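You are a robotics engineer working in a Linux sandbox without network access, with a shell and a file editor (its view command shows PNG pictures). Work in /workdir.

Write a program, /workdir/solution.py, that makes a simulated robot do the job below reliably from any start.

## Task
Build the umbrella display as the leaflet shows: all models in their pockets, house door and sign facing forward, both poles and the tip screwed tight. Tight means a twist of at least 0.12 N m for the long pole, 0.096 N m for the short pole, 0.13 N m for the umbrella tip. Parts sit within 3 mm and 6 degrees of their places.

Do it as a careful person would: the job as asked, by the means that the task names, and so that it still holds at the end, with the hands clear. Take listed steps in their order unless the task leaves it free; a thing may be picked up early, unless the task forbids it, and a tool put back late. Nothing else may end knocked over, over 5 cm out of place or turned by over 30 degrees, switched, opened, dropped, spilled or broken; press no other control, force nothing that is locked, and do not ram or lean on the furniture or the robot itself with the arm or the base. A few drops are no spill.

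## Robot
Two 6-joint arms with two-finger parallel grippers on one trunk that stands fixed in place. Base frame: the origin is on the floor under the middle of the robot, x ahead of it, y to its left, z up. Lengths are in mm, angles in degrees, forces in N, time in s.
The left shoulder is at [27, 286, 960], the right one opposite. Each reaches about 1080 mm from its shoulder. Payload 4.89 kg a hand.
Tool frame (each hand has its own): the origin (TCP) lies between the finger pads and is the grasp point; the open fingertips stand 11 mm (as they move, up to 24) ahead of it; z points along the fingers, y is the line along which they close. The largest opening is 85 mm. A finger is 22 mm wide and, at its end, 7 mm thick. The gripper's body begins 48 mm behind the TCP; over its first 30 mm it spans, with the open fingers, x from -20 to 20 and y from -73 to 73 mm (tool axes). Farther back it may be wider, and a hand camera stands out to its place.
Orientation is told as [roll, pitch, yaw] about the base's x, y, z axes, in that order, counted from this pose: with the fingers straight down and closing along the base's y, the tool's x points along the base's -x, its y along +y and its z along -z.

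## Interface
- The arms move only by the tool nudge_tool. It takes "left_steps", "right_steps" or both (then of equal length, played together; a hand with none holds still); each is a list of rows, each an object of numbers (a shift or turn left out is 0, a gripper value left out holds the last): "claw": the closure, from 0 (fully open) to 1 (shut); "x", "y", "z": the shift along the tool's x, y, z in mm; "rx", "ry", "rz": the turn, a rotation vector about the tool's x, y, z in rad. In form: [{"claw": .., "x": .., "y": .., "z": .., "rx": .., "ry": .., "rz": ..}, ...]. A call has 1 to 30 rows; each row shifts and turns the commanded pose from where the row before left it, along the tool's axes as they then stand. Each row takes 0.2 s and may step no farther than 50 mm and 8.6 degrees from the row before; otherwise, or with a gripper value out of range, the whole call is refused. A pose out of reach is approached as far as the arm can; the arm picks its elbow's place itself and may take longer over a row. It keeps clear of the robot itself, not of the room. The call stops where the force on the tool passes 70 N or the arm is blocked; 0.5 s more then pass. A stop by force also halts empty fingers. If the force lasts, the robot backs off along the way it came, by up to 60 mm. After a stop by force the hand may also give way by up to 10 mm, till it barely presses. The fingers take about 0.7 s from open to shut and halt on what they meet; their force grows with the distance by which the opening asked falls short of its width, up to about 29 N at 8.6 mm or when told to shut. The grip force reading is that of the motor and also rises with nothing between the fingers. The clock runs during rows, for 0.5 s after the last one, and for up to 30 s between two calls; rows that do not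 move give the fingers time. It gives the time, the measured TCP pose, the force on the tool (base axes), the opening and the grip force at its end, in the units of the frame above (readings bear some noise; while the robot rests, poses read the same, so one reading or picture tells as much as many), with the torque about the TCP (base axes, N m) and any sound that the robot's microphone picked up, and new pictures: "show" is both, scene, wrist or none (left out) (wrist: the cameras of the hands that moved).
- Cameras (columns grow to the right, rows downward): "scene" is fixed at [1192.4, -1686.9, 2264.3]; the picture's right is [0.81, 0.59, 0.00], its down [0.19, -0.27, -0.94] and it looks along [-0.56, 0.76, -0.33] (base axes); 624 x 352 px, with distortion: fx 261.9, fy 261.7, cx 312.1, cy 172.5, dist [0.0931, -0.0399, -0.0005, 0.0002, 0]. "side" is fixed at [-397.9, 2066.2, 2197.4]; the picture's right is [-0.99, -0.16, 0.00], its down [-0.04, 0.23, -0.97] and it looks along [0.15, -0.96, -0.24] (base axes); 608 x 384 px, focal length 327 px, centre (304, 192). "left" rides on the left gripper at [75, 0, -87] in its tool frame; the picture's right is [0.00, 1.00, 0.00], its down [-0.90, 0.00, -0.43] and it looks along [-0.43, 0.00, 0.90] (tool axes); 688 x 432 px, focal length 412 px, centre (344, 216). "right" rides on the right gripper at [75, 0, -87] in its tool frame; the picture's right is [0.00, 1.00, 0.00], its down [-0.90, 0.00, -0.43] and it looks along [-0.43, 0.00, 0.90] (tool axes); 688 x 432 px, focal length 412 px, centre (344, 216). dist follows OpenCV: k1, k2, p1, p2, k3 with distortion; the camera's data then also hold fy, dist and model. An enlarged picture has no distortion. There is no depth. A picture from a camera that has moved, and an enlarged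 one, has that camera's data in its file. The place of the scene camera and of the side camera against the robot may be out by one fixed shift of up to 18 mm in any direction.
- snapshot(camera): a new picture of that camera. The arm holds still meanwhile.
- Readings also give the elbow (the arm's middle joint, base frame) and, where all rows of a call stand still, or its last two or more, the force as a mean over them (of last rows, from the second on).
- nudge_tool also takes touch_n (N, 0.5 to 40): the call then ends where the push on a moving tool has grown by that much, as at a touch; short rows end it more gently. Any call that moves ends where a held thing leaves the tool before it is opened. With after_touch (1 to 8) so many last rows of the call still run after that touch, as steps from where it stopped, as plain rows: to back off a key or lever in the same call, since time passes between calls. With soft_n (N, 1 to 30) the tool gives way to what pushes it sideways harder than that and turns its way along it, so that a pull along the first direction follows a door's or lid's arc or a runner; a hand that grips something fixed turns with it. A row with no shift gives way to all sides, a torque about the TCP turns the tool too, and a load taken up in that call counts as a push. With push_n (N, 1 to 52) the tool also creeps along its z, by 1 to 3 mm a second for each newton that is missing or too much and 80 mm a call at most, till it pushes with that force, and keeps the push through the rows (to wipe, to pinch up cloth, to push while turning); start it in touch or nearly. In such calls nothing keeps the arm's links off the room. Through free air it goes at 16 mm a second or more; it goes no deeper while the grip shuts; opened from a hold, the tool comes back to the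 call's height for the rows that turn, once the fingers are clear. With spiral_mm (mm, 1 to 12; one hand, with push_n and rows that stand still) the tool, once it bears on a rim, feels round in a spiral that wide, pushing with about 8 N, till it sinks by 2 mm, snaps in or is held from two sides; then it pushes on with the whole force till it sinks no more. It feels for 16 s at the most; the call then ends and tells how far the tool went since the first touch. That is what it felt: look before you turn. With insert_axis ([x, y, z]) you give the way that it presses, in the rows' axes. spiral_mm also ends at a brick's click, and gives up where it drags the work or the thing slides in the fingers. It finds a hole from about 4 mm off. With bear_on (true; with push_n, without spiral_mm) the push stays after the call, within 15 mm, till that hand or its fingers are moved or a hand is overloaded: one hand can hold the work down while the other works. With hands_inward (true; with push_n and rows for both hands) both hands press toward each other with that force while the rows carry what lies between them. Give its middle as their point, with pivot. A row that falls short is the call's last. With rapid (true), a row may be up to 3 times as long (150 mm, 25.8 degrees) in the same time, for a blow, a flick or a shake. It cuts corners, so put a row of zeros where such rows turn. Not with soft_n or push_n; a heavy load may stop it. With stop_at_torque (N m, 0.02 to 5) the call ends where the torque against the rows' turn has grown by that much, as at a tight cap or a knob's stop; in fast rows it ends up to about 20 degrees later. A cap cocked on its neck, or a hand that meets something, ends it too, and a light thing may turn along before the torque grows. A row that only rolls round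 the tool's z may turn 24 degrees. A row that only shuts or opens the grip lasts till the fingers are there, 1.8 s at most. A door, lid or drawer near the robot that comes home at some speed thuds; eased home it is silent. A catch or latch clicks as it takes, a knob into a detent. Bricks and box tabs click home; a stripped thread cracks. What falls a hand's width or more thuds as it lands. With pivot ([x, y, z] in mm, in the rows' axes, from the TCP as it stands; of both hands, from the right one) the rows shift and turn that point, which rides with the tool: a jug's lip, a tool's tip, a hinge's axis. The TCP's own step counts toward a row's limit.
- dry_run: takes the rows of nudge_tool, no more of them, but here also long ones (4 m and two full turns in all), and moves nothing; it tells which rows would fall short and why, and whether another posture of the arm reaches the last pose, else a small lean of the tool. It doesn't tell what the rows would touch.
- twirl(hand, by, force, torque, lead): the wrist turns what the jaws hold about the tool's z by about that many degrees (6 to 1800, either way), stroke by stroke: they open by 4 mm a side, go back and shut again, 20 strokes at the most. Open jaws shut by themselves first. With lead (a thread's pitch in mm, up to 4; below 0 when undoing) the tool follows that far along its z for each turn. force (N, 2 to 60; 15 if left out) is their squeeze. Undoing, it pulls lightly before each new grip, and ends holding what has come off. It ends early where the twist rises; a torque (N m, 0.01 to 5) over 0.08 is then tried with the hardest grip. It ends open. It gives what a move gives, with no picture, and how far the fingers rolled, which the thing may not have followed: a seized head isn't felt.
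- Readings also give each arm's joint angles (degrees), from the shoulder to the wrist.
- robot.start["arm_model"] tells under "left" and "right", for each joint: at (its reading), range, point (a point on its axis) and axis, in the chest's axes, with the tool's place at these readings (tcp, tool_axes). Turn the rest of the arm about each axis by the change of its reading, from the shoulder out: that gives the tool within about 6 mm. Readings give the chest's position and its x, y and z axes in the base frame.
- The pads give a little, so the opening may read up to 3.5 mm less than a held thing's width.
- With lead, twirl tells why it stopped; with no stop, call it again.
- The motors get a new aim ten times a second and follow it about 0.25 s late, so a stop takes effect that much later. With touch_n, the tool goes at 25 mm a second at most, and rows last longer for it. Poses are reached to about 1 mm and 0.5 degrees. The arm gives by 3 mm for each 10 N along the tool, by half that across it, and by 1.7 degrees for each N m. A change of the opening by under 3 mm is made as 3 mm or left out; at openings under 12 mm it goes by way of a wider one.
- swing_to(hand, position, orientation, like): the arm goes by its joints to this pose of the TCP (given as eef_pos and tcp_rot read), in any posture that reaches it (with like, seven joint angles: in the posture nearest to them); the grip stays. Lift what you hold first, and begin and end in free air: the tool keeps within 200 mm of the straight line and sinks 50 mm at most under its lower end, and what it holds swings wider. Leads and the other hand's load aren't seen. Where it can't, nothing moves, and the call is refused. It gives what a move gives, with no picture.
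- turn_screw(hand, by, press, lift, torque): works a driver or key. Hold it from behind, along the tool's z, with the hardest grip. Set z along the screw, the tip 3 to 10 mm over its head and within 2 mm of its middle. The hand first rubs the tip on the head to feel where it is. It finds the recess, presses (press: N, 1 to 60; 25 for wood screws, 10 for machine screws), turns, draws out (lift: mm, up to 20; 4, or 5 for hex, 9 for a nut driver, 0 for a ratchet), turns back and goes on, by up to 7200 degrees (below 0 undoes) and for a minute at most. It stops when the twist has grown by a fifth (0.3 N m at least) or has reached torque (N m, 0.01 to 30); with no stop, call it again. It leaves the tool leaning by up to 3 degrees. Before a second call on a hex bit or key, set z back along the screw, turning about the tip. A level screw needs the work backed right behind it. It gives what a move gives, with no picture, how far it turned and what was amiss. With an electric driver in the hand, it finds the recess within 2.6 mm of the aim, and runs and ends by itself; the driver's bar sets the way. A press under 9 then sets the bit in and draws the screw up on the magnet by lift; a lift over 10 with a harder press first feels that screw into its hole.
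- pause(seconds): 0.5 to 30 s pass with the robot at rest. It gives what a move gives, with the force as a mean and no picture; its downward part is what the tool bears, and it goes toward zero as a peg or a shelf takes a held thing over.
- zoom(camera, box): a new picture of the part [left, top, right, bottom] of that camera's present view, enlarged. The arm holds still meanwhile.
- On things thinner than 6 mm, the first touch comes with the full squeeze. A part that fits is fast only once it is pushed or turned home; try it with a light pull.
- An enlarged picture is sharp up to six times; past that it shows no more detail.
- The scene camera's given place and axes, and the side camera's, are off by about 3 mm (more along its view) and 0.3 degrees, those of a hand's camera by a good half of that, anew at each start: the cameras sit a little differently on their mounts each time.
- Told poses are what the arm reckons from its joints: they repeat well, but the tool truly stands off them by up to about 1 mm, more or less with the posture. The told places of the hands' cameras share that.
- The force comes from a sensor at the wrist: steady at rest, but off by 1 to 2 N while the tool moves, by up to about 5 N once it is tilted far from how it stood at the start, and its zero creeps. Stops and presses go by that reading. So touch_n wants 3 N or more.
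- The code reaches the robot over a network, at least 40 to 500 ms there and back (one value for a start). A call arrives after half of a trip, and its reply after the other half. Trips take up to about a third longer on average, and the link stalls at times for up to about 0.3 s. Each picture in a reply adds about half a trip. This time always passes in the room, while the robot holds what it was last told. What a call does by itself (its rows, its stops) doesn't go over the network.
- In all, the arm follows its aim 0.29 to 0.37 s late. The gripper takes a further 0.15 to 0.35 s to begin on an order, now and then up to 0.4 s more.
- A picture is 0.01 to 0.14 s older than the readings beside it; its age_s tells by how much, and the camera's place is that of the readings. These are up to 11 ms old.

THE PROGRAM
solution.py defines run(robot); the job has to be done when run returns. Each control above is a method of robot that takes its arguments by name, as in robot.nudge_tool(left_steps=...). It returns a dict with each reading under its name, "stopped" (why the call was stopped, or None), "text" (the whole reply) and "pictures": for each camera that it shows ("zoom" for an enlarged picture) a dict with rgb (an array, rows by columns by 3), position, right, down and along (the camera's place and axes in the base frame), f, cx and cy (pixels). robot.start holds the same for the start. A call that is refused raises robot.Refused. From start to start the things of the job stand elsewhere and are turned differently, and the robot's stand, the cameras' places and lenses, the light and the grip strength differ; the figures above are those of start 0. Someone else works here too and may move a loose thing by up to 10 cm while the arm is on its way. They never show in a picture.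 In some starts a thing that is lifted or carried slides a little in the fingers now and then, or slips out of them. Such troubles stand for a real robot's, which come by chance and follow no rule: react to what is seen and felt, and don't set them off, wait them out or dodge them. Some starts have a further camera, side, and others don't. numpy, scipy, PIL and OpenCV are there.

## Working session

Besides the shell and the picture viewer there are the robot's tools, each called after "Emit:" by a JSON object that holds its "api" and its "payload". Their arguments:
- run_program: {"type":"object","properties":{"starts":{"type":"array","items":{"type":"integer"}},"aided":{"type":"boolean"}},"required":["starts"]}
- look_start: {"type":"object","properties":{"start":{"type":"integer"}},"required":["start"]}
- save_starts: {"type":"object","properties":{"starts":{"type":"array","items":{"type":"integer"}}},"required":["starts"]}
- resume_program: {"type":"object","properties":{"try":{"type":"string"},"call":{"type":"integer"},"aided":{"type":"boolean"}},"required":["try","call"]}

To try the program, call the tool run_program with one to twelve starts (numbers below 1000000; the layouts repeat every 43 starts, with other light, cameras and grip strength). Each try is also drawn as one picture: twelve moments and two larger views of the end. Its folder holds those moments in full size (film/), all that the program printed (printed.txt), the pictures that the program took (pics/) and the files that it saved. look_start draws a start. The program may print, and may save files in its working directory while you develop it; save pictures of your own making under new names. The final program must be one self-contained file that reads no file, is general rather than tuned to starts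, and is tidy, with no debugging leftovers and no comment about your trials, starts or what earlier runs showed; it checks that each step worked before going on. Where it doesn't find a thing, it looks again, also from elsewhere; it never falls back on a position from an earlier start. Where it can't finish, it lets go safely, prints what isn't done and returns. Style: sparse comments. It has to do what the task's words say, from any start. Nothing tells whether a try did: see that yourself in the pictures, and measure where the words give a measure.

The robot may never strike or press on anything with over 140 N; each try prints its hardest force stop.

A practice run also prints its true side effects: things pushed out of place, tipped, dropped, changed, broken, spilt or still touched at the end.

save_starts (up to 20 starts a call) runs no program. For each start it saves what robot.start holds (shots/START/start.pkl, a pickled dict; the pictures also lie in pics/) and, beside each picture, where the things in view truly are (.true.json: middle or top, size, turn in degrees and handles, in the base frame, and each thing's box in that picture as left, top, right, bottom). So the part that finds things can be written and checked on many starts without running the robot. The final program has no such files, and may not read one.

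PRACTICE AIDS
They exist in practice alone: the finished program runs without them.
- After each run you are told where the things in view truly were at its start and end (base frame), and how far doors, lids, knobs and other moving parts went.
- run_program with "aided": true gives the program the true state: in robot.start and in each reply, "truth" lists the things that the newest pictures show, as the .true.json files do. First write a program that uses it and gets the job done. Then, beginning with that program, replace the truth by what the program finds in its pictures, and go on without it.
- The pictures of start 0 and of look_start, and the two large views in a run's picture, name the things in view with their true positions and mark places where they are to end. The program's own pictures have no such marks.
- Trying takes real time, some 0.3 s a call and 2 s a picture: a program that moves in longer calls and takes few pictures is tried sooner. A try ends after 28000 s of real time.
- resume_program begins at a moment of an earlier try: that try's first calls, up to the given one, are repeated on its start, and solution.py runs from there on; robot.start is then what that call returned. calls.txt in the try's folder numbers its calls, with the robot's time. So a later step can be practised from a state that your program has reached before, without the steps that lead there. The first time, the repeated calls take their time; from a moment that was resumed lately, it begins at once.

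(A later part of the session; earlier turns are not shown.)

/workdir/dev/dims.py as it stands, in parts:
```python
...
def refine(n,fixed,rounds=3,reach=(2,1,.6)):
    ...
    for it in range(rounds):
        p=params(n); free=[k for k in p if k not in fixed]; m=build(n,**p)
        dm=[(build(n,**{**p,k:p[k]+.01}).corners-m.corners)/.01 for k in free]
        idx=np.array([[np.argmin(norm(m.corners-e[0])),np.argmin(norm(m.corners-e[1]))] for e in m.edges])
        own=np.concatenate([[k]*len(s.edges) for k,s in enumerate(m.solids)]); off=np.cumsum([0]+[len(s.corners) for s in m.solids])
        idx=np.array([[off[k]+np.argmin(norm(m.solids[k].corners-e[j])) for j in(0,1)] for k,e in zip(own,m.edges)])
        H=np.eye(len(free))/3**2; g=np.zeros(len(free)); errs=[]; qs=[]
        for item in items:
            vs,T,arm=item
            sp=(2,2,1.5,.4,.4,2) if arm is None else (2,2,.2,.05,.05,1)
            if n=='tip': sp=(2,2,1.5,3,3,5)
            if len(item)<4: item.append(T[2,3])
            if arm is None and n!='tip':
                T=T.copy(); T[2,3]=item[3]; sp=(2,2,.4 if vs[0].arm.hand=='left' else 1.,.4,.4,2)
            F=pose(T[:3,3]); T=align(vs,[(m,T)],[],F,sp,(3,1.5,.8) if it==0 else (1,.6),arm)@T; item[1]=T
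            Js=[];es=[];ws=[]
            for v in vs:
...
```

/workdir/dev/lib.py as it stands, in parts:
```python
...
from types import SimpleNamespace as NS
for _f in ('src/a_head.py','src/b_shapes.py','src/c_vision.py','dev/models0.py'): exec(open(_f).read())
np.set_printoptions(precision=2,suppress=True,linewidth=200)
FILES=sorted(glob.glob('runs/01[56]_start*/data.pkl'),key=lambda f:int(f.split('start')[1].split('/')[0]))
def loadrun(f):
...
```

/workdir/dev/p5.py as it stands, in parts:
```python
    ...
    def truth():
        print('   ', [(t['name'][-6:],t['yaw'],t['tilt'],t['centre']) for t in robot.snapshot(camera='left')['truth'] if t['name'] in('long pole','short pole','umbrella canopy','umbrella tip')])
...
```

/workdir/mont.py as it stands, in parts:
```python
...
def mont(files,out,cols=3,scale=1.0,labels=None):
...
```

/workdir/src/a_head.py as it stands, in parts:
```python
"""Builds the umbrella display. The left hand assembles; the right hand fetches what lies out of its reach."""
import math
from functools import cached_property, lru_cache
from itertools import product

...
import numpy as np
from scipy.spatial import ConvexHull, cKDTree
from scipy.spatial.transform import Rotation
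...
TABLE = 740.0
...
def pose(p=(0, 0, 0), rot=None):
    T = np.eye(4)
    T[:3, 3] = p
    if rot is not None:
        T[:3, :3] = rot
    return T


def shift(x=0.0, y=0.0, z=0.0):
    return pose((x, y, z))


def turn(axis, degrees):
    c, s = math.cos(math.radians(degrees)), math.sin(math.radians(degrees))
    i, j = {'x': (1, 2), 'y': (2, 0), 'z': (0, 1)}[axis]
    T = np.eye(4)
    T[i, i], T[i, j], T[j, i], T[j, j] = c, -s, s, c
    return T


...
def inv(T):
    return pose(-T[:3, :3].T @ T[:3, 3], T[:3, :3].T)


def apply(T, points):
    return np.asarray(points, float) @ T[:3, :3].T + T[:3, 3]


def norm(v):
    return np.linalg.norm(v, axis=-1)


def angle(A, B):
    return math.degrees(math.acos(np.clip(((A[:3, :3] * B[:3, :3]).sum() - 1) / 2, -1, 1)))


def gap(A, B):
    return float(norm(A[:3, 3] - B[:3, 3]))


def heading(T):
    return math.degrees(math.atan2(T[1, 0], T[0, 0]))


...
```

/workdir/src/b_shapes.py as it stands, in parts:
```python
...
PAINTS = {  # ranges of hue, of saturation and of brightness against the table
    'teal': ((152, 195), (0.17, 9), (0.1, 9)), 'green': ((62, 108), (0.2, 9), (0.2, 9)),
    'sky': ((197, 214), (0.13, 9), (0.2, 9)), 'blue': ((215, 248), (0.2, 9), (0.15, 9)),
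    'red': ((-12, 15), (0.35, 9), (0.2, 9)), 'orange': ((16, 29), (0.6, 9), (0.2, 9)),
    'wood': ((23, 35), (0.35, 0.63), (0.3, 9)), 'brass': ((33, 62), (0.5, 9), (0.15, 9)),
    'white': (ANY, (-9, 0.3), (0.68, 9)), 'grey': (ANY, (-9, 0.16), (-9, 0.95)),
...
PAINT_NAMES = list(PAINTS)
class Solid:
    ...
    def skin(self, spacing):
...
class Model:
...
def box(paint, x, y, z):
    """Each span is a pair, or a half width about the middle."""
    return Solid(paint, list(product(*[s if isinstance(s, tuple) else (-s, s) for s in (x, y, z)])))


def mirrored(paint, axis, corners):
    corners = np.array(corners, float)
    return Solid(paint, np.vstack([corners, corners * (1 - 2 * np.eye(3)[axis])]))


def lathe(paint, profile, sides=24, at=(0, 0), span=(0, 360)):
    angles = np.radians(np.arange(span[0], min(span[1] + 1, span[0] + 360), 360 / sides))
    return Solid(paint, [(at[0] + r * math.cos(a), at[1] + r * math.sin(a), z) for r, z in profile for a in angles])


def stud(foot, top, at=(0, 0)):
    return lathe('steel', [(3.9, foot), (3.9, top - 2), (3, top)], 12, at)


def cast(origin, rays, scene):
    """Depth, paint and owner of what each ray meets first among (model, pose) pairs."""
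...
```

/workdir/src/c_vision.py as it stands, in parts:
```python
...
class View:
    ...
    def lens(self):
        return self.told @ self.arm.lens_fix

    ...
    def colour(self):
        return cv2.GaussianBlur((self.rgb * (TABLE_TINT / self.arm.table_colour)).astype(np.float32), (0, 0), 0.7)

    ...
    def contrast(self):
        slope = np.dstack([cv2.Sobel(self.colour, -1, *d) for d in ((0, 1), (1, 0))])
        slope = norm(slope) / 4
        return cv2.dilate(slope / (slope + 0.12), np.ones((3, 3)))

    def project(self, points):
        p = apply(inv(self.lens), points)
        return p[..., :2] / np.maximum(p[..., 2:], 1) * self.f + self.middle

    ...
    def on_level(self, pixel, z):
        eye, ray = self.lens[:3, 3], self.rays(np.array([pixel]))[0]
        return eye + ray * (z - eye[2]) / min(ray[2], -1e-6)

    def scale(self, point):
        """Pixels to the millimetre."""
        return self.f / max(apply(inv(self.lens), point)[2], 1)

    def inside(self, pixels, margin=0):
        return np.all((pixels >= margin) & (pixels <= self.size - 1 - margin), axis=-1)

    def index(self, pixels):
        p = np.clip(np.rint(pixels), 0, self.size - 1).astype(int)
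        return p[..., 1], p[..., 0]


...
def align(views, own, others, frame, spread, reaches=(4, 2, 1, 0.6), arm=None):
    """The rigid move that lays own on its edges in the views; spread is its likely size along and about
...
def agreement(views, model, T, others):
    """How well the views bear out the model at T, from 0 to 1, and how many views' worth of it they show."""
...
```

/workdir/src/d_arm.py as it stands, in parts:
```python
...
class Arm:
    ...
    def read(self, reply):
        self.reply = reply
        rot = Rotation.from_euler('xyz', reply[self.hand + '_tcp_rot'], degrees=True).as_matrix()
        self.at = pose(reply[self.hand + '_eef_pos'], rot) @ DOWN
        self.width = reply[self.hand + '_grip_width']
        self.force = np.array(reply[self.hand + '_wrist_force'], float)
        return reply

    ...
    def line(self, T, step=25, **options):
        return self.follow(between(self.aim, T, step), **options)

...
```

View /workdir/pics/m.png

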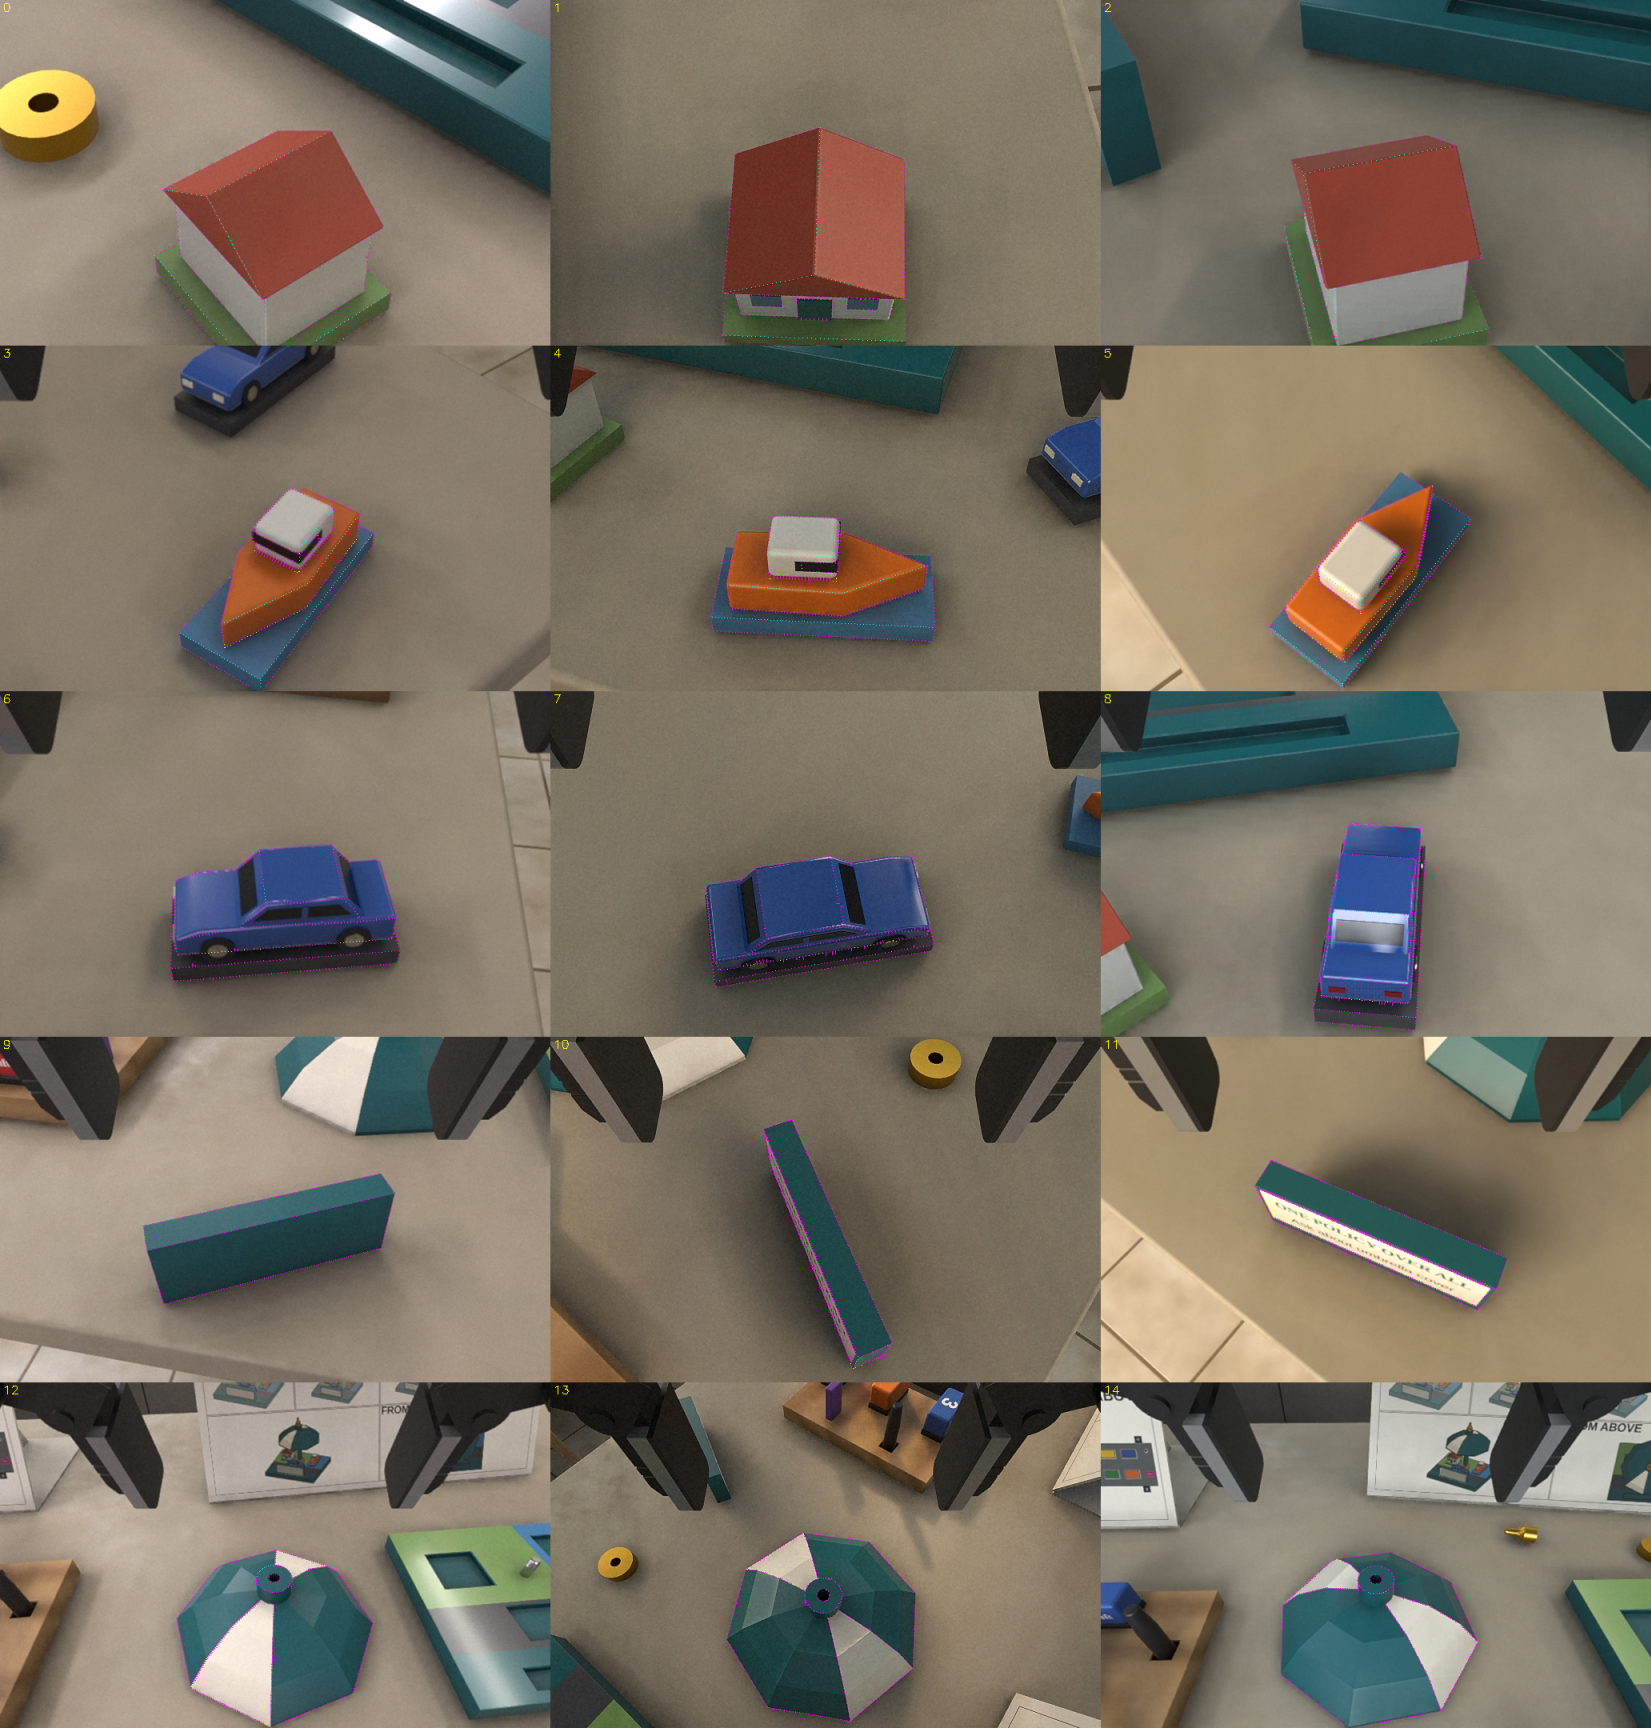

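```bash
cd /workdir; sed -i 's/vs,T,arm=item$/vs,T,arm=item[:3]/' dev/dims.py
python dev/dims.py house boat car sign canopy;  python dev/dims.py ring long short tip board
```

```text
5.342986106872559
house rms 0.08 b=1.18 px=22.14 py=20.10 wx=18.00 wy=14.94 ez=32.09 rx=19.87 ry=16.97 rz=46.91 dx=4.07 dz=23.92 w0=7.52 w1=14.65 wz0=17.50 wz1=25.99 | q [0.69 0.91 0.95 0.99] dz [-0.94 -0.04  0.4 ]
boat rms 0.11 b=1.11 px=14.04 py=33.12 hz=19.31 bow=-30.44 sy=-5.60 sx=11.90 ty=27.95 tx=10.66 bow0=-30.23 sx0=11.63 tx0=10.58 ty0=27.93 cx=7.63 cy0=-3.69 cy1=15.87 cz=30.01 bz0=23.58 bz1=27.63 by=8.04 | q [0.69 0.76 0.79 0.86] dz [-0.85  0.01  0.5 ]
car rms 0.10 b=1.17 px=36.18 py=15.07 z0=11.33 x0=-33.99 x1=33.82 y=12.73 zr=21.27 zf=18.85 xm=15.70? zm=22.02 c0=-24.30 c1=15.53 cy=12.15 t0=-17.17 t1=6.06 ty=11.56 tz=30.93 | q [0.6  0.73 0.75 0.83] dz [-0.77 -0.01  0.11]
sign rms 0.10 b=1.09 x=55.34 y=7.11 lx=53.48 z0=7.38 z1=38.39 | q [0.77 0.92 0.96 1.  ] dz [-0.17 -0.05  0.19]
canopy rms 0.13 r0=82.93 z0=1.01 r1=65.22 z1=21.24 r2=40.44 z2=36.58 r3=13.27 z3=42.21 hr=13.02 h=4.37 | q [0.89 0.96 0.97 0.99] dz [-0.26  0.01  0.32]
4.651799917221069
ring rms 0.06 r=15.07 h=4.56 | q [0.5  0.85 0.89 0.96] dz [-0.16  0.04  0.16]
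long rms 0.09 r=7.93 z=70.08 | q [0.66 0.74 0.9  0.97] dz [-0.48  0.25  0.78]
short rms 0.08 r=8.11 z=49.94 | q [0.87 0.92 0.94 0.98] dz [-0.24  0.11  0.41]
tip rms 0.09 r=8.80 z1=12.10 r2=3.91 z2=18.06 r3=2.93 | q [0.7  0.87 0.91 0.99] dz [-1.65 -0.16  1.07]
board rms 0.10 x=74.94 y=24.72 pr=3.61 pz=19.14 px=52.03 | q [0.49 0.63 0.69 0.82] dz [-0.81 -0.09  0.44]
```

```bash
cd /workdir; cat > src/b_things.py <<'E'


# ---------------------------------------------------------------- the kit

Grip = namedtuple('Grip', 'axis point width depths cost', defaults=[0])  # axis None: round about z
X, Y, Z = range(3)
BASE_TOP, POCKET_FLOOR, STUD_Y, PEG_STEP, PITCH, THREAD_RUN = 20, 15, 20, 52, 1.25, 5


class Thing:
    """seat: its place on the base. entry: how far above that it first meets the base or a stud.
    period: the turn about z after which it looks the same (0: round). falls: other ways it can lie."""

    def __init__(self, name, key, solids, seat=None, entry=0, grips=(), period=360, falls=(), torque=0):
        self.name, self.key, self.model = name, PAINT_NAMES.index(key), Model(*solids)
        self.seat, self.entry, self.grips, self.period, self.torque = seat, entry, grips, period, torque
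        self.rests = [np.eye(4)] + [shift(z=-apply(R, self.model.corners)[:, 2].min()) @ R for R in falls]
        keyed = max((s for s in solids if s.paint == self.key), key=lambda s: s.radius)
        self.anchor = keyed.centre
        self.skin = np.vstack([s.skin(8) for s in solids])
        self.pose, self.fixed, self.tight = None, False, False

    def headings(self, T, step):
        period = self.period if abs(T[2, 2]) > 0.99 else 360
        return range(0, period or 1, step)


def pocket(x, y):
    return box('teal', x, y, (19.9, 20.03))


def make_kit():
    sides = [turn('y', 90), turn('y', -90)]
    faces = [turn('x', 90), turn('x', -90)]
    over = [turn('x', 180)]
    dome = [(82.9, 1), (65.2, 21.2), (40.4, 36.6), (13.3, 42.2)]
    base = Thing('base', 'green', [
        box('teal', 100, 85, (0, 19.95)), box('green', (-100, 28.3), (-6.9, 85), (19.9, 20)),
        box('sky', (28.3, 100), (-6.9, 85), (19.9, 20)), box('grey', 100, (-47.6, -6.9), (19.9, 20)),
        pocket((-77, -31.1), (11, 52.7)), pocket((37.3, 67.2), (-0.1, 67.6)), pocket(36.9, (-42.1, -9.6)),
        pocket(55.6, (-77.1, -62)), stud(BASE_TOP, 39.2, (0, STUD_Y))])
    board = Thing('pole board', 'wood', [
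        box('wood', 75, 24.8, (0, 10)),
        *[lathe('wood', [(3.6, 10), (3.6, 19)], 12, (x, 0)) for x in (-PEG_STEP, 0, PEG_STEP)]], period=180)
    parts = [
        Thing('house', 'red', [
            box('green', 22.1, 20.1, (1.2, 8)), box('white', 18, 15, (8, 32.1)),
            mirrored('red', Y, [(-19.9, 17, 32.1), (19.9, 17, 32.1), (0, 17, 46.9)]),
            box('teal', 4.1, (-15.3, -14), (8, 23.9)),
            *[box('sky', x, (-15.3, -14), (17.5, 26)) for x in ((7.5, 14.6), (-14.6, -7.5))]],
            shift(-54, 31.9, POCKET_FLOOR), 5,
            [Grip(Y, (0, 0, 36), 34, (12, 7)), Grip(X, (0, 0, 32), 40, (12, 7), 2)],
            falls=[turn('y', 95), turn('y', -95), turn('x', 97), turn('x', -97), turn('y', 143), turn('y', -143)]),
        Thing('boat', 'orange', [
            box('sky', 14, 33.1, (1.1, 8)),
            mirrored('orange', X, [(x, y, z) for x, y in ((0, -30.4), (11.8, -5.6), (10.6, 27.9)) for z in (8, 19.3)]),
            box('white', 7.6, (-3.7, 15.9), (19.3, 30)), box('black', 7.9, (-4, 8), (23.6, 27.6))],
            shift(52.3, 33.8, POCKET_FLOOR), 5,
            [Grip(X, (0, 6, 26), 16, (4, 1)), Grip(X, (0, 2, 16), 23.5, (5, 2), 1), Grip(Y, (0, 0, 6), 66, (3, 0), 6)],
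            falls=[turn('y', 104), turn('y', -104), *over]),
        Thing('sign', 'teal', [box('teal', 55.3, 7.1, (1.1, 40)), box('white', 53.5, (-7.2, -6), (7.4, 38.4))],
              shift(0, -69.7, POCKET_FLOOR), 5,
              [Grip(Y, (0, 0, 28), 14, (12, 7)), Grip(Y, (25, 0, 25), 14, (10,), 3), Grip(Y, (-25, 0, 25), 14, (10,), 3),
               Grip(Z, (0, 0, 20), 40, (4, 0), 6)], falls=faces + sides + over),
        Thing('car', 'blue', [
            box('grey', 36.2, 15.1, (1.2, 8)),
            mirrored('blue', Y, [(x, 12.7, z) for x, z in ((-34, 11.3), (33.8, 11.3), (-34, 21.3), (33.8, 18.9), (15.7, 22))]),
            mirrored('blue', Y, [(-24.3, 12.1, 20), (15.5, 12.1, 20), (-17.2, 11.6, 30.9), (6.1, 11.6, 30.9)]),
            mirrored('black', Y, [(12.8, 10, 23.3), (7.6, 10, 29.3), (5, 10, 26)]),
            mirrored('black', Y, [(-22.3, 10, 23.3), (-18.4, 10, 29.3), (-16, 10, 26)])],
            shift(0, -25.9, POCKET_FLOOR), 5,
            [Grip(Y, (-1, 0, 18), 26, (7, 3)), Grip(X, (0, 0, 6), 72, (3, 0), 6)],
            falls=[turn('x', 99), turn('x', -99), *over]),
        Thing('foot ring', 'brass', [lathe('brass', [(15.1, 0), (15.1, 10)], 32), lathe('black', [(4.5, 9), (4.5, 10.03)], 16),
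                                     lathe('black', [(4.5, -0.03), (4.5, 1)], 16)],
              shift(0, STUD_Y, BASE_TOP), 19, [Grip(None, (0, 0, 5), 30, (2.5, 0))], 0, sides[:1]),
        Thing('long pole', 'teal', [lathe('teal', [(8, 0), (8, 70)]), stud(70, 79)],
              shift(0, STUD_Y, 30), 9, [Grip(None, (0, 0, 58), 16, (12, 4))], 0, sides[:1], torque=0.22),
        Thing('short pole', 'white', [lathe('white', [(8.1, 0), (8.1, 50)]), stud(50, 77)],
              shift(0, STUD_Y, 100), 9, [Grip(None, (0, 0, 41), 16, (10, 4))], 0, sides[:1], torque=0.21),
        Thing('canopy', 'teal', [
            lathe('teal', dome, 8), *[lathe('white', [(r, z + 0.2) for r, z in dome], 8, span=(a, a + 45)) for a in (45, 225)],
            lathe('teal', [(13, 39), (13, 57)]), lathe('black', [(4.4, 50), (4.4, 57.03)], 16)],
            shift(0, STUD_Y, 111.2), 27, [Grip(None, (0, 0, 51), 26, (5.5, 2))], 180),
        Thing('tip', 'brass', [lathe('brass', [(8.8, 0), (8.8, 12.1), (3.9, 18.1)]), lathe('brass', [(3.9, 18.1), (2.9, 30)], 16),
                               lathe('black', [(4, -0.03), (4, 1)], 12)],
              shift(0, STUD_Y, 168), 9, [Grip(None, (0, 0, 7), 17.6, (4.5, 2, 0))], 0, sides[:1], torque=0.2)]
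    return base, board, parts


def make_leaflet():
    """The room that the leaning leaflet takes, from its front edge back."""
    return Model(mirrored('white', X, [(225, -4, 0), (225, 60, 270), (225, 130, 270), (225, 200, 0)]))
E
python - <<'E'
s=open('/workdir/src/a_head.py').read()
s=s.replace("import math\n","import math\nfrom collections import namedtuple\n")
open('/workdir/src/a_head.py','w').write(s)
E
cat > src/c_world.py <<'E'


# ---------------------------------------------------------------- finding things

GOOD = 0.45  # agreement at which a thing counts as seen
RESTING, LEANING = (6, 6, 0.8, 0.5, 0.5, 12), (6, 6, 4, 12, 12, 12)


def blobs(thing, view, others):
    """Middles of the patches in the thing's main paint that nothing known accounts for."""
    grid = np.dstack(np.meshgrid(np.arange(1.5, view.size[0], 4), np.arange(1.5, view.size[1], 4)))
    _, paint, owner = view.cast(grid.reshape(-1, 2), others)
    taken = ((paint == thing.key) | (paint == PAINT_NAMES.index('white')) | (owner == len(others))).reshape(grid.shape[:2])
    mask = view.paints[thing.key] > 0.5
    if PAINT_NAMES[thing.key] == 'white':
        grey = np.clip(view.colour[..., 2] * 110, 0, 255).astype(np.uint8)
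        mask &= grey > 1.12 * cv2.medianBlur(grey, 71)
    mask &= cv2.resize(cv2.dilate(taken.astype(np.uint8), np.ones((2, 2))), view.size, interpolation=cv2.INTER_NEAREST) == 0
    _, _, stats, middles = cv2.connectedComponentsWithStats(cv2.morphologyEx(mask.astype(np.uint8), cv2.MORPH_OPEN, np.ones((3, 3))))
    found = []
    for area, middle in zip(stats[1:, 4], middles[1:]):
        spot = view.on_level(middle, TABLE + 15)
        share = area / (thing.model.radius * view.scale(spot)) ** 2
        if 0.07 < share < 12 and 150 < spot[0] < 1200 and abs(spot[1]) < 800:
            found.append((-min(share, 1), tuple(middle)))
    return [np.array(middle) for _, middle in sorted(found)[:8]]


def guesses(thing, view, middle, others, rests, cells=30, slack=5):
    """Scored poses of the thing round a patch, by sliding its silhouettes over the picture."""
    depth = view.cast(middle[None], others)[0][0]
    levels = {TABLE}
    if np.isfinite(depth):
        levels.add(round(np.clip(view.lens[2, 3] + view.rays(middle[None])[0, 2] * depth, TABLE, TABLE + BASE_TOP) / 10) * 10)
    step = 2.4 * norm(thing.model.corners - thing.anchor).max() * view.scale(view.on_level(middle, TABLE + 25)) / cells
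    n = cells + 2 * slack
    grid = middle + (np.dstack(np.meshgrid(np.arange(n), np.arange(n))) - (n - 1) / 2) * step
    known = view.inside(grid) & (view.cast(grid.reshape(-1, 2), [])[2] < 0).reshape(n, n)
    paints = sorted({s.paint for s in thing.model.solids})
    layers = np.where(known, [view.paints[p][view.index(grid)] for p in paints] + [view.contrast[view.index(grid)]], 0.25)
    patches = sliding_window_view(layers.astype(np.float32), (cells, cells), (1, 2)).transpose(1, 2, 0, 3, 4)
    patches = patches.reshape((2 * slack + 1) ** 2, -1)
    rays = view.rays(grid[slack:-slack, slack:-slack].reshape(-1, 2))
    scored = []
    for level, rest in product(levels, rests):
        for yaw in thing.headings(rest, 15):
            T = turn('z', yaw) @ rest
            anchor = apply(T, thing.anchor)
            T = pose(view.on_level(middle, level + anchor[2]) - anchor) @ T
            paint = cast(view.lens[:3, 3], rays, [(thing.model, T)])[1].reshape(cells, cells)
            own = np.array([paint == p for p in paints], np.float32)
            roots = np.sqrt(own.sum((1, 2)))
            body = (paint >= 0).astype(np.uint8)
            rim = cv2.dilate(body, np.ones((3, 3))) - body
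            weights = own / (np.maximum(roots, 1) * max(roots.sum(), 1))[:, None, None]
            weights[paints.index(thing.key)] -= 0.6 * rim / max(rim.sum(), 1) * (PAINT_NAMES[thing.key] != 'white')
            edge = body - cv2.erode(body, np.ones((3, 3))) + rim
            score = patches @ np.concatenate([weights.ravel(), 0.5 * edge.ravel() / max(edge.sum(), 1)]).astype(np.float32)
            offset = np.array(divmod(score.argmax(), 2 * slack + 1))[::-1] - slack
            T[:3, 3] = view.on_level(middle + offset * step, level + anchor[2]) - anchor
            scored.append((score.max(), T))
    return scored


def refine(thing, T, views, others, spread=RESTING):
    """The pose near T that fits best, and its agreement."""
    centre = apply(T, thing.model.centre)
    views = [v for v in views if v.inside(v.project(centre), -thing.model.radius * v.scale(centre) / 2)]
    if not views:
        return 0, T
    T = align(views, [(thing.model, T)], others, pose(centre), spread, (6, 3, 1.5, 0.8, 0.6)) @ T
    score, shown = agreement(views, thing.model, T, others)
    return score * min(1, shown / 0.5), T


def search(thing, views, others, hints=(), fallen=False):
    """The best agreement and pose of the thing anywhere in the views."""
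    rests = thing.rests if fallen else thing.rests[:1]
    scored = [g for view in views for middle in blobs(thing, view, others) for g in guesses(thing, view, middle, others, rests)]
    tries = []
    for _, T in sorted(scored, key=lambda g: -g[0]):
        if len(tries) < (10 if fallen else 6) and all(gap(T, U) > 12 or angle(T, U) > 25 for U in tries):
            tries.append(T)
    return max((refine(thing, T, views, others) for T in [*hints, *tries]), key=lambda r: r[0], default=(0, None))


def table_points(views, points, scene):
    """For each view: where it shows these points of the table top, and whether nothing known hides them."""
    for view in views:
        pixels = view.project(points)
        free = view.inside(pixels, 2)
        free[free] = view.cast(pixels[free], scene)[2] < 0
        yield view, pixels, free


def find_leaflet(views, base, scene):
    """The leaflet's front edge is the long straight line on the table behind the base."""
    xs, ys = np.arange(-400, 401, 8), np.arange(70, 330)
    points = apply(base, np.dstack([*np.meshgrid(xs, ys), np.zeros((len(ys), len(xs)))]))
    total, count = np.zeros((2, len(ys) - 2, len(xs)), np.float32)
    for view, pixels, free in table_points(views, points, scene):
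        grey = np.log(cv2.remap(view.colour.mean(2), pixels.astype(np.float32), None, cv2.INTER_LINEAR) + 0.05)
        free = cv2.erode(free.astype(np.uint8), np.ones((9, 3)))[1:-1]
        total += np.clip(grey[2:] - grey[:-2], -0.1, 0.1) * free
        count += free
    slope, lines = total / (count + 0.5), []
    for yaw in np.arange(-20, 20.1, 0.5):
        shear = np.array([[1, 0, 0], [8 * math.tan(math.radians(yaw)), 1, -400 * math.tan(math.radians(yaw))]])
        sheared = cv2.warpAffine(slope, shear, slope.shape[::-1], flags=cv2.INTER_LINEAR | cv2.WARP_INVERSE_MAP)
        strength = abs(cv2.blur(sheared, (53, 1)))[55:200, 30:-30]
        lines.append((strength.max(), yaw, strength))
    top, yaw, strength = max(lines, key=lambda line: line[0])
    row = np.flatnonzero(strength.max(1) > 0.6 * top)[0]
    x = xs[30 + strength.max(0).argmax()]
    return base @ shift(x, ys[56 + row] + x * math.tan(math.radians(yaw))) @ turn('z', yaw)


# ---------------------------------------------------------------- free room

MAP_ORIGIN, MAP_SIZE = np.array([100, -850]), np.array([1200, 1800])
MARGINS = (1, 2, 4, 7, 12, 25, 60)
CLUTTER_HEIGHT = 75


def find_clutter(views, scene):
    """Cells of the map where every view shows something coloured that is not part of the kit."""
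    grid = np.dstack(np.meshgrid(*[np.arange(2.5, n, 5) for n in MAP_SIZE], indexing='ij')) + MAP_ORIGIN
    votes = np.zeros((2, *grid.shape[:2]))
    coloured = [PAINT_NAMES.index(p) for p in ('wood', 'red', 'orange', 'blue', 'black')]
    for view, pixels, free in table_points(views, np.dstack([grid, np.full(grid.shape[:2], TABLE)]), scene):
        free = cv2.erode(free.astype(np.uint8), np.ones((3, 3)))
        votes += [free * (view.paints[coloured].max(0)[view.index(pixels)] > 0.4), free]
    mask = cv2.morphologyEx((votes[0] > 0.6 * votes[1]).astype(np.uint8), cv2.MORPH_OPEN, np.ones((4, 4)))
    return cv2.resize(mask, MAP_SIZE[::-1], interpolation=cv2.INTER_NEAREST) > 0


class Room:
    """Heights of everything on the table, widened by each of the margins."""

    def __init__(self, scene, clutter):
        height = np.where(clutter, TABLE + CLUTTER_HEIGHT, TABLE).astype(np.float32)
        for model, T in scene:
            corners = apply(T, model.corners)[:, :2] - MAP_ORIGIN
            low, high = (np.clip(c, 0, MAP_SIZE - 1).astype(int) for c in (corners.min(0), corners.max(0) + 2))
            cells = np.mgrid[low[0]:high[0], low[1]:high[1]].reshape(2, -1)
            eye = np.r_[T[:2, 3], 1e5]
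            rays = np.column_stack([cells.T + MAP_ORIGIN, np.full(cells.shape[1], T[2, 3])]) - eye
            rays /= norm(rays)[:, None]
            top = eye[2] + rays[:, 2] * cast(eye, rays, [(model, T)])[0]
            height[tuple(cells)] = np.maximum(height[tuple(cells)], top)
        self.heights = {}
        for before, margin in zip((0, *MARGINS), MARGINS):
            shape = cv2.MORPH_ELLIPSE if margin < 20 else cv2.MORPH_RECT
            height = cv2.dilate(height, cv2.getStructuringElement(shape, (2 * (margin - before) + 1,) * 2))
            self.heights[margin] = height

    def above(self, points, margin, headroom):
        cells = np.clip(points[:, :2] - MAP_ORIGIN + 0.5, 0, MAP_SIZE - 1).astype(int)
        return bool((points[:, 2] > self.heights[margin][cells[:, 0], cells[:, 1]] + headroom).all())

    def clearance(self, points, headroom=1.4):
        """The widest margin, up to 12, that the points keep on a vertical way in and out; 0 if none."""
        return max(takewhile(lambda margin: self.above(points, margin, headroom), MARGINS[:5]), default=0)
E
sed -i 's/^from itertools import product/from itertools import product, takewhile/; s/^from scipy.spatial import ConvexHull, cKDTree/from numpy.lib.stride_tricks import sliding_window_view\nfrom scipy.spatial import ConvexHull/' src/a_head.py
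sed -i "s#('src/a_head.py','src/b_shapes.py','src/c_vision.py','dev/models0.py')#('src/a_head.py','src/b_shapes.py','src/b_things.py','src/c_vision.py','src/c_world.py','src/d_arm.py','dev/models0.py')#" dev/lib.py
cat > dev/t_survey.py <<'E'
exec(open('dev/lib.py').read())
NAME={'base':'display base','pole board':'pole board','house':'display house','boat':'display boat','sign':'display sign','car':'display car','foot ring':'foot ring','long pole':'long pole','short pole':'short pole','canopy':'umbrella canopy','tip':'umbrella tip'}
ims=[]
for f in FILES:
    r=loadrun(f); t0=time.time(); V=r.views['survey']
    base,board,parts=make_kit(); K={p.name:p for p in [base,board]+parts}; sc=[]; line=r.name+' '
    for n in ('base','leaflet','canopy','pole board','long pole','short pole','sign','house','boat','car','foot ring','tip'):
        if n=='leaflet':
            Lf=find_leaflet(V,base.pose,sc); sc.append((make_leaflet(),Lf)); l=inv(base.pose)@Lf
            line+='LF(%.0f,%.0f,%.1f) '%(l[0,3],l[1,3],heading(l))
            if 'leaflet' in r.truth: line+='true'+str(apply(inv(Lf),r.truth['leaflet']['centre']))+' %.1f '%(r.truth['leaflet']['yaw']-heading(Lf))
            continue
        p=K[n]; hints=[board.pose@shift(x,0,10) for x in(-52,0,52)] if 'pole' in n and p is not board else []
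        q,T=search(p,V,sc,hints,n=='tip'); p.pose=T
        if T is None: line+='%s NONE '%n; continue
        sc.append((p.model,T)); t=r.truth.get(NAME[n])
        e=norm((apply(T,p.model.centre)-t['centre'])[:2]) if t else -1; a=((heading(T)-t['yaw']+p.period/2)%p.period-p.period/2) if p.period and t else 0
        line+='%s %.2f%s '%(n[:5],q,'' if e<4.5 and abs(a)<3 else '!!(%.0f,%.0f)'%(e,a))
    t1=time.time(); cl=find_clutter(V,sc); t2=time.time(); room=Room(sc,cl)
    print(line,'%.1fs %.1f %.1f'%(t1-t0,t2-t1,time.time()-t2))
    im=cv2.applyColorMap(np.clip(np.sqrt(room.heights[1]-740)*16,0,255).astype(np.uint8),cv2.COLORMAP_TURBO)[::-1,::-1][100:1100,100:1400]
    ims.append(cv2.resize(im,None,fx=.32,fy=.32,interpolation=cv2.INTER_AREA))
mont(ims,'pics/m.png',4)
E
python dev/t_survey.py
```

```text
start0 base 0.48 LF(16,221,7.0) true[ -0.47  95.51 128.66] -0.1 canop 0.90 pole  0.71 long  0.64 short 0.76 sign 0.79 house 0.40!!(4,179) boat 0.35 car 0.32 foot  0.42 tip 0.73  8.1s 0.1 0.1
start1 base 0.60 LF(-72,184,3.5) true[ -1.97  97.56 137.34] -0.7 canop 0.84 pole  0.50 long  0.68!!(6,0) short 0.86 sign 0.88 house 0.49 boat 0.30 car 0.37 foot  0.49 tip 0.46  9.4s 0.1 0.1
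start2 base 0.73 LF(64,191,-4.0) true[ -4.29 100.61 132.23] 0.0 canop 0.58 pole  0.74 long  0.76 short 0.90 sign 0.42 house 0.78!!(3,-180) boat 0.67 car 0.41 foot  0.69 tip 0.47  6.8s 0.1 0.1
start3 base 0.61 LF(-16,157,3.5) true[  8.4  100.97 134.97] 0.3 canop 0.85 pole  0.73 long  0.67 short 0.92 sign 0.69 house 0.70!!(2,-179) boat 0.53 car 0.55 foot  0.78 tip 0.60  5.6s 0.1 0.1
start4 base 0.58 LF(-24,203,-2.0) true[  5.16  93.08 133.77] -0.1 canop 0.90 pole  0.52 long  0.69 short 0.71 sign 0.65 house 0.42!!(5,180) boat 0.34 car 0.36!!(3,-179) foot  0.85 tip 0.45  10.8s 0.1 0.1
start6 base 0.57 LF(-72,221,-3.0) true[  3.46  93.17 136.22] 0.3 canop 0.94 pole  0.48 long  0.67 short 0.73 sign 0.91 house 0.63 boat 0.40 car 0.43!!(2,3) foot  0.89 tip 0.24!!(7,0)  9.8s 0.1 0.1
start7 base 0.61 LF(-120,202,-0.5) true[  2.94  97.74 133.34] 0.6 canop 0.74 pole  0.75 long  0.76 short 0.95 sign 0.66 house 0.71 boat 0.59 car 0.59 foot  0.68 tip 0.48!!(11,0)  9.0s 0.1 0.1
start9 base 0.66 LF(48,211,1.5) true[ -0.01  99.36 138.17] 0.5 canop 0.93 pole  0.47 long  0.79 short 0.84 sign 0.62 house 0.60 boat 0.46 car 0.44 foot  0.57 tip 0.53  9.3s 0.1 0.2
start16 base 0.60 LF(-64,212,-7.5) true[ -3.97  96.09 132.33] 0.4 canop 0.86 pole  0.61 long  0.75 short 0.80 sign 0.85 house 0.58!!(1,179) boat 0.45 car 0.40 foot  0.61 tip 0.33!!(5,0)  8.7s 0.1 0.3
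start19 base 0.82 LF(-32,200,-10.0) true[  5.29  96.14 132.18] -0.0 canop 0.61 pole  0.85 long  0.78!!(7,0) short 0.81 sign 0.76 house 0.80!!(2,180) boat 0.64 car 0.56 foot  0.69 tip NONE  6.3s 0.1 0.2
start23 base 0.54 LF(-88,201,7.5) true[ -1.2   98.23 131.52] -0.6 canop 0.79 pole  0.76 long  0.72 short 0.88 sign 0.64!!(5,-0) house 0.79!!(2,-180) boat 0.49 car 0.48 foot  0.45 tip 0.38!!(257,0)  9.6s 0.1 0.1
start27 base 0.66 LF(96,143,2.5) true[  5.71 102.74 130.42] 0.4 canop 0.84 pole  0.75 long  0.63 short 0.87 sign 0.91 house 0.72 boat 0.52 car 0.44 foot  0.82 tip 0.44!!(11,0)  9.1s 0.1 0.1
```

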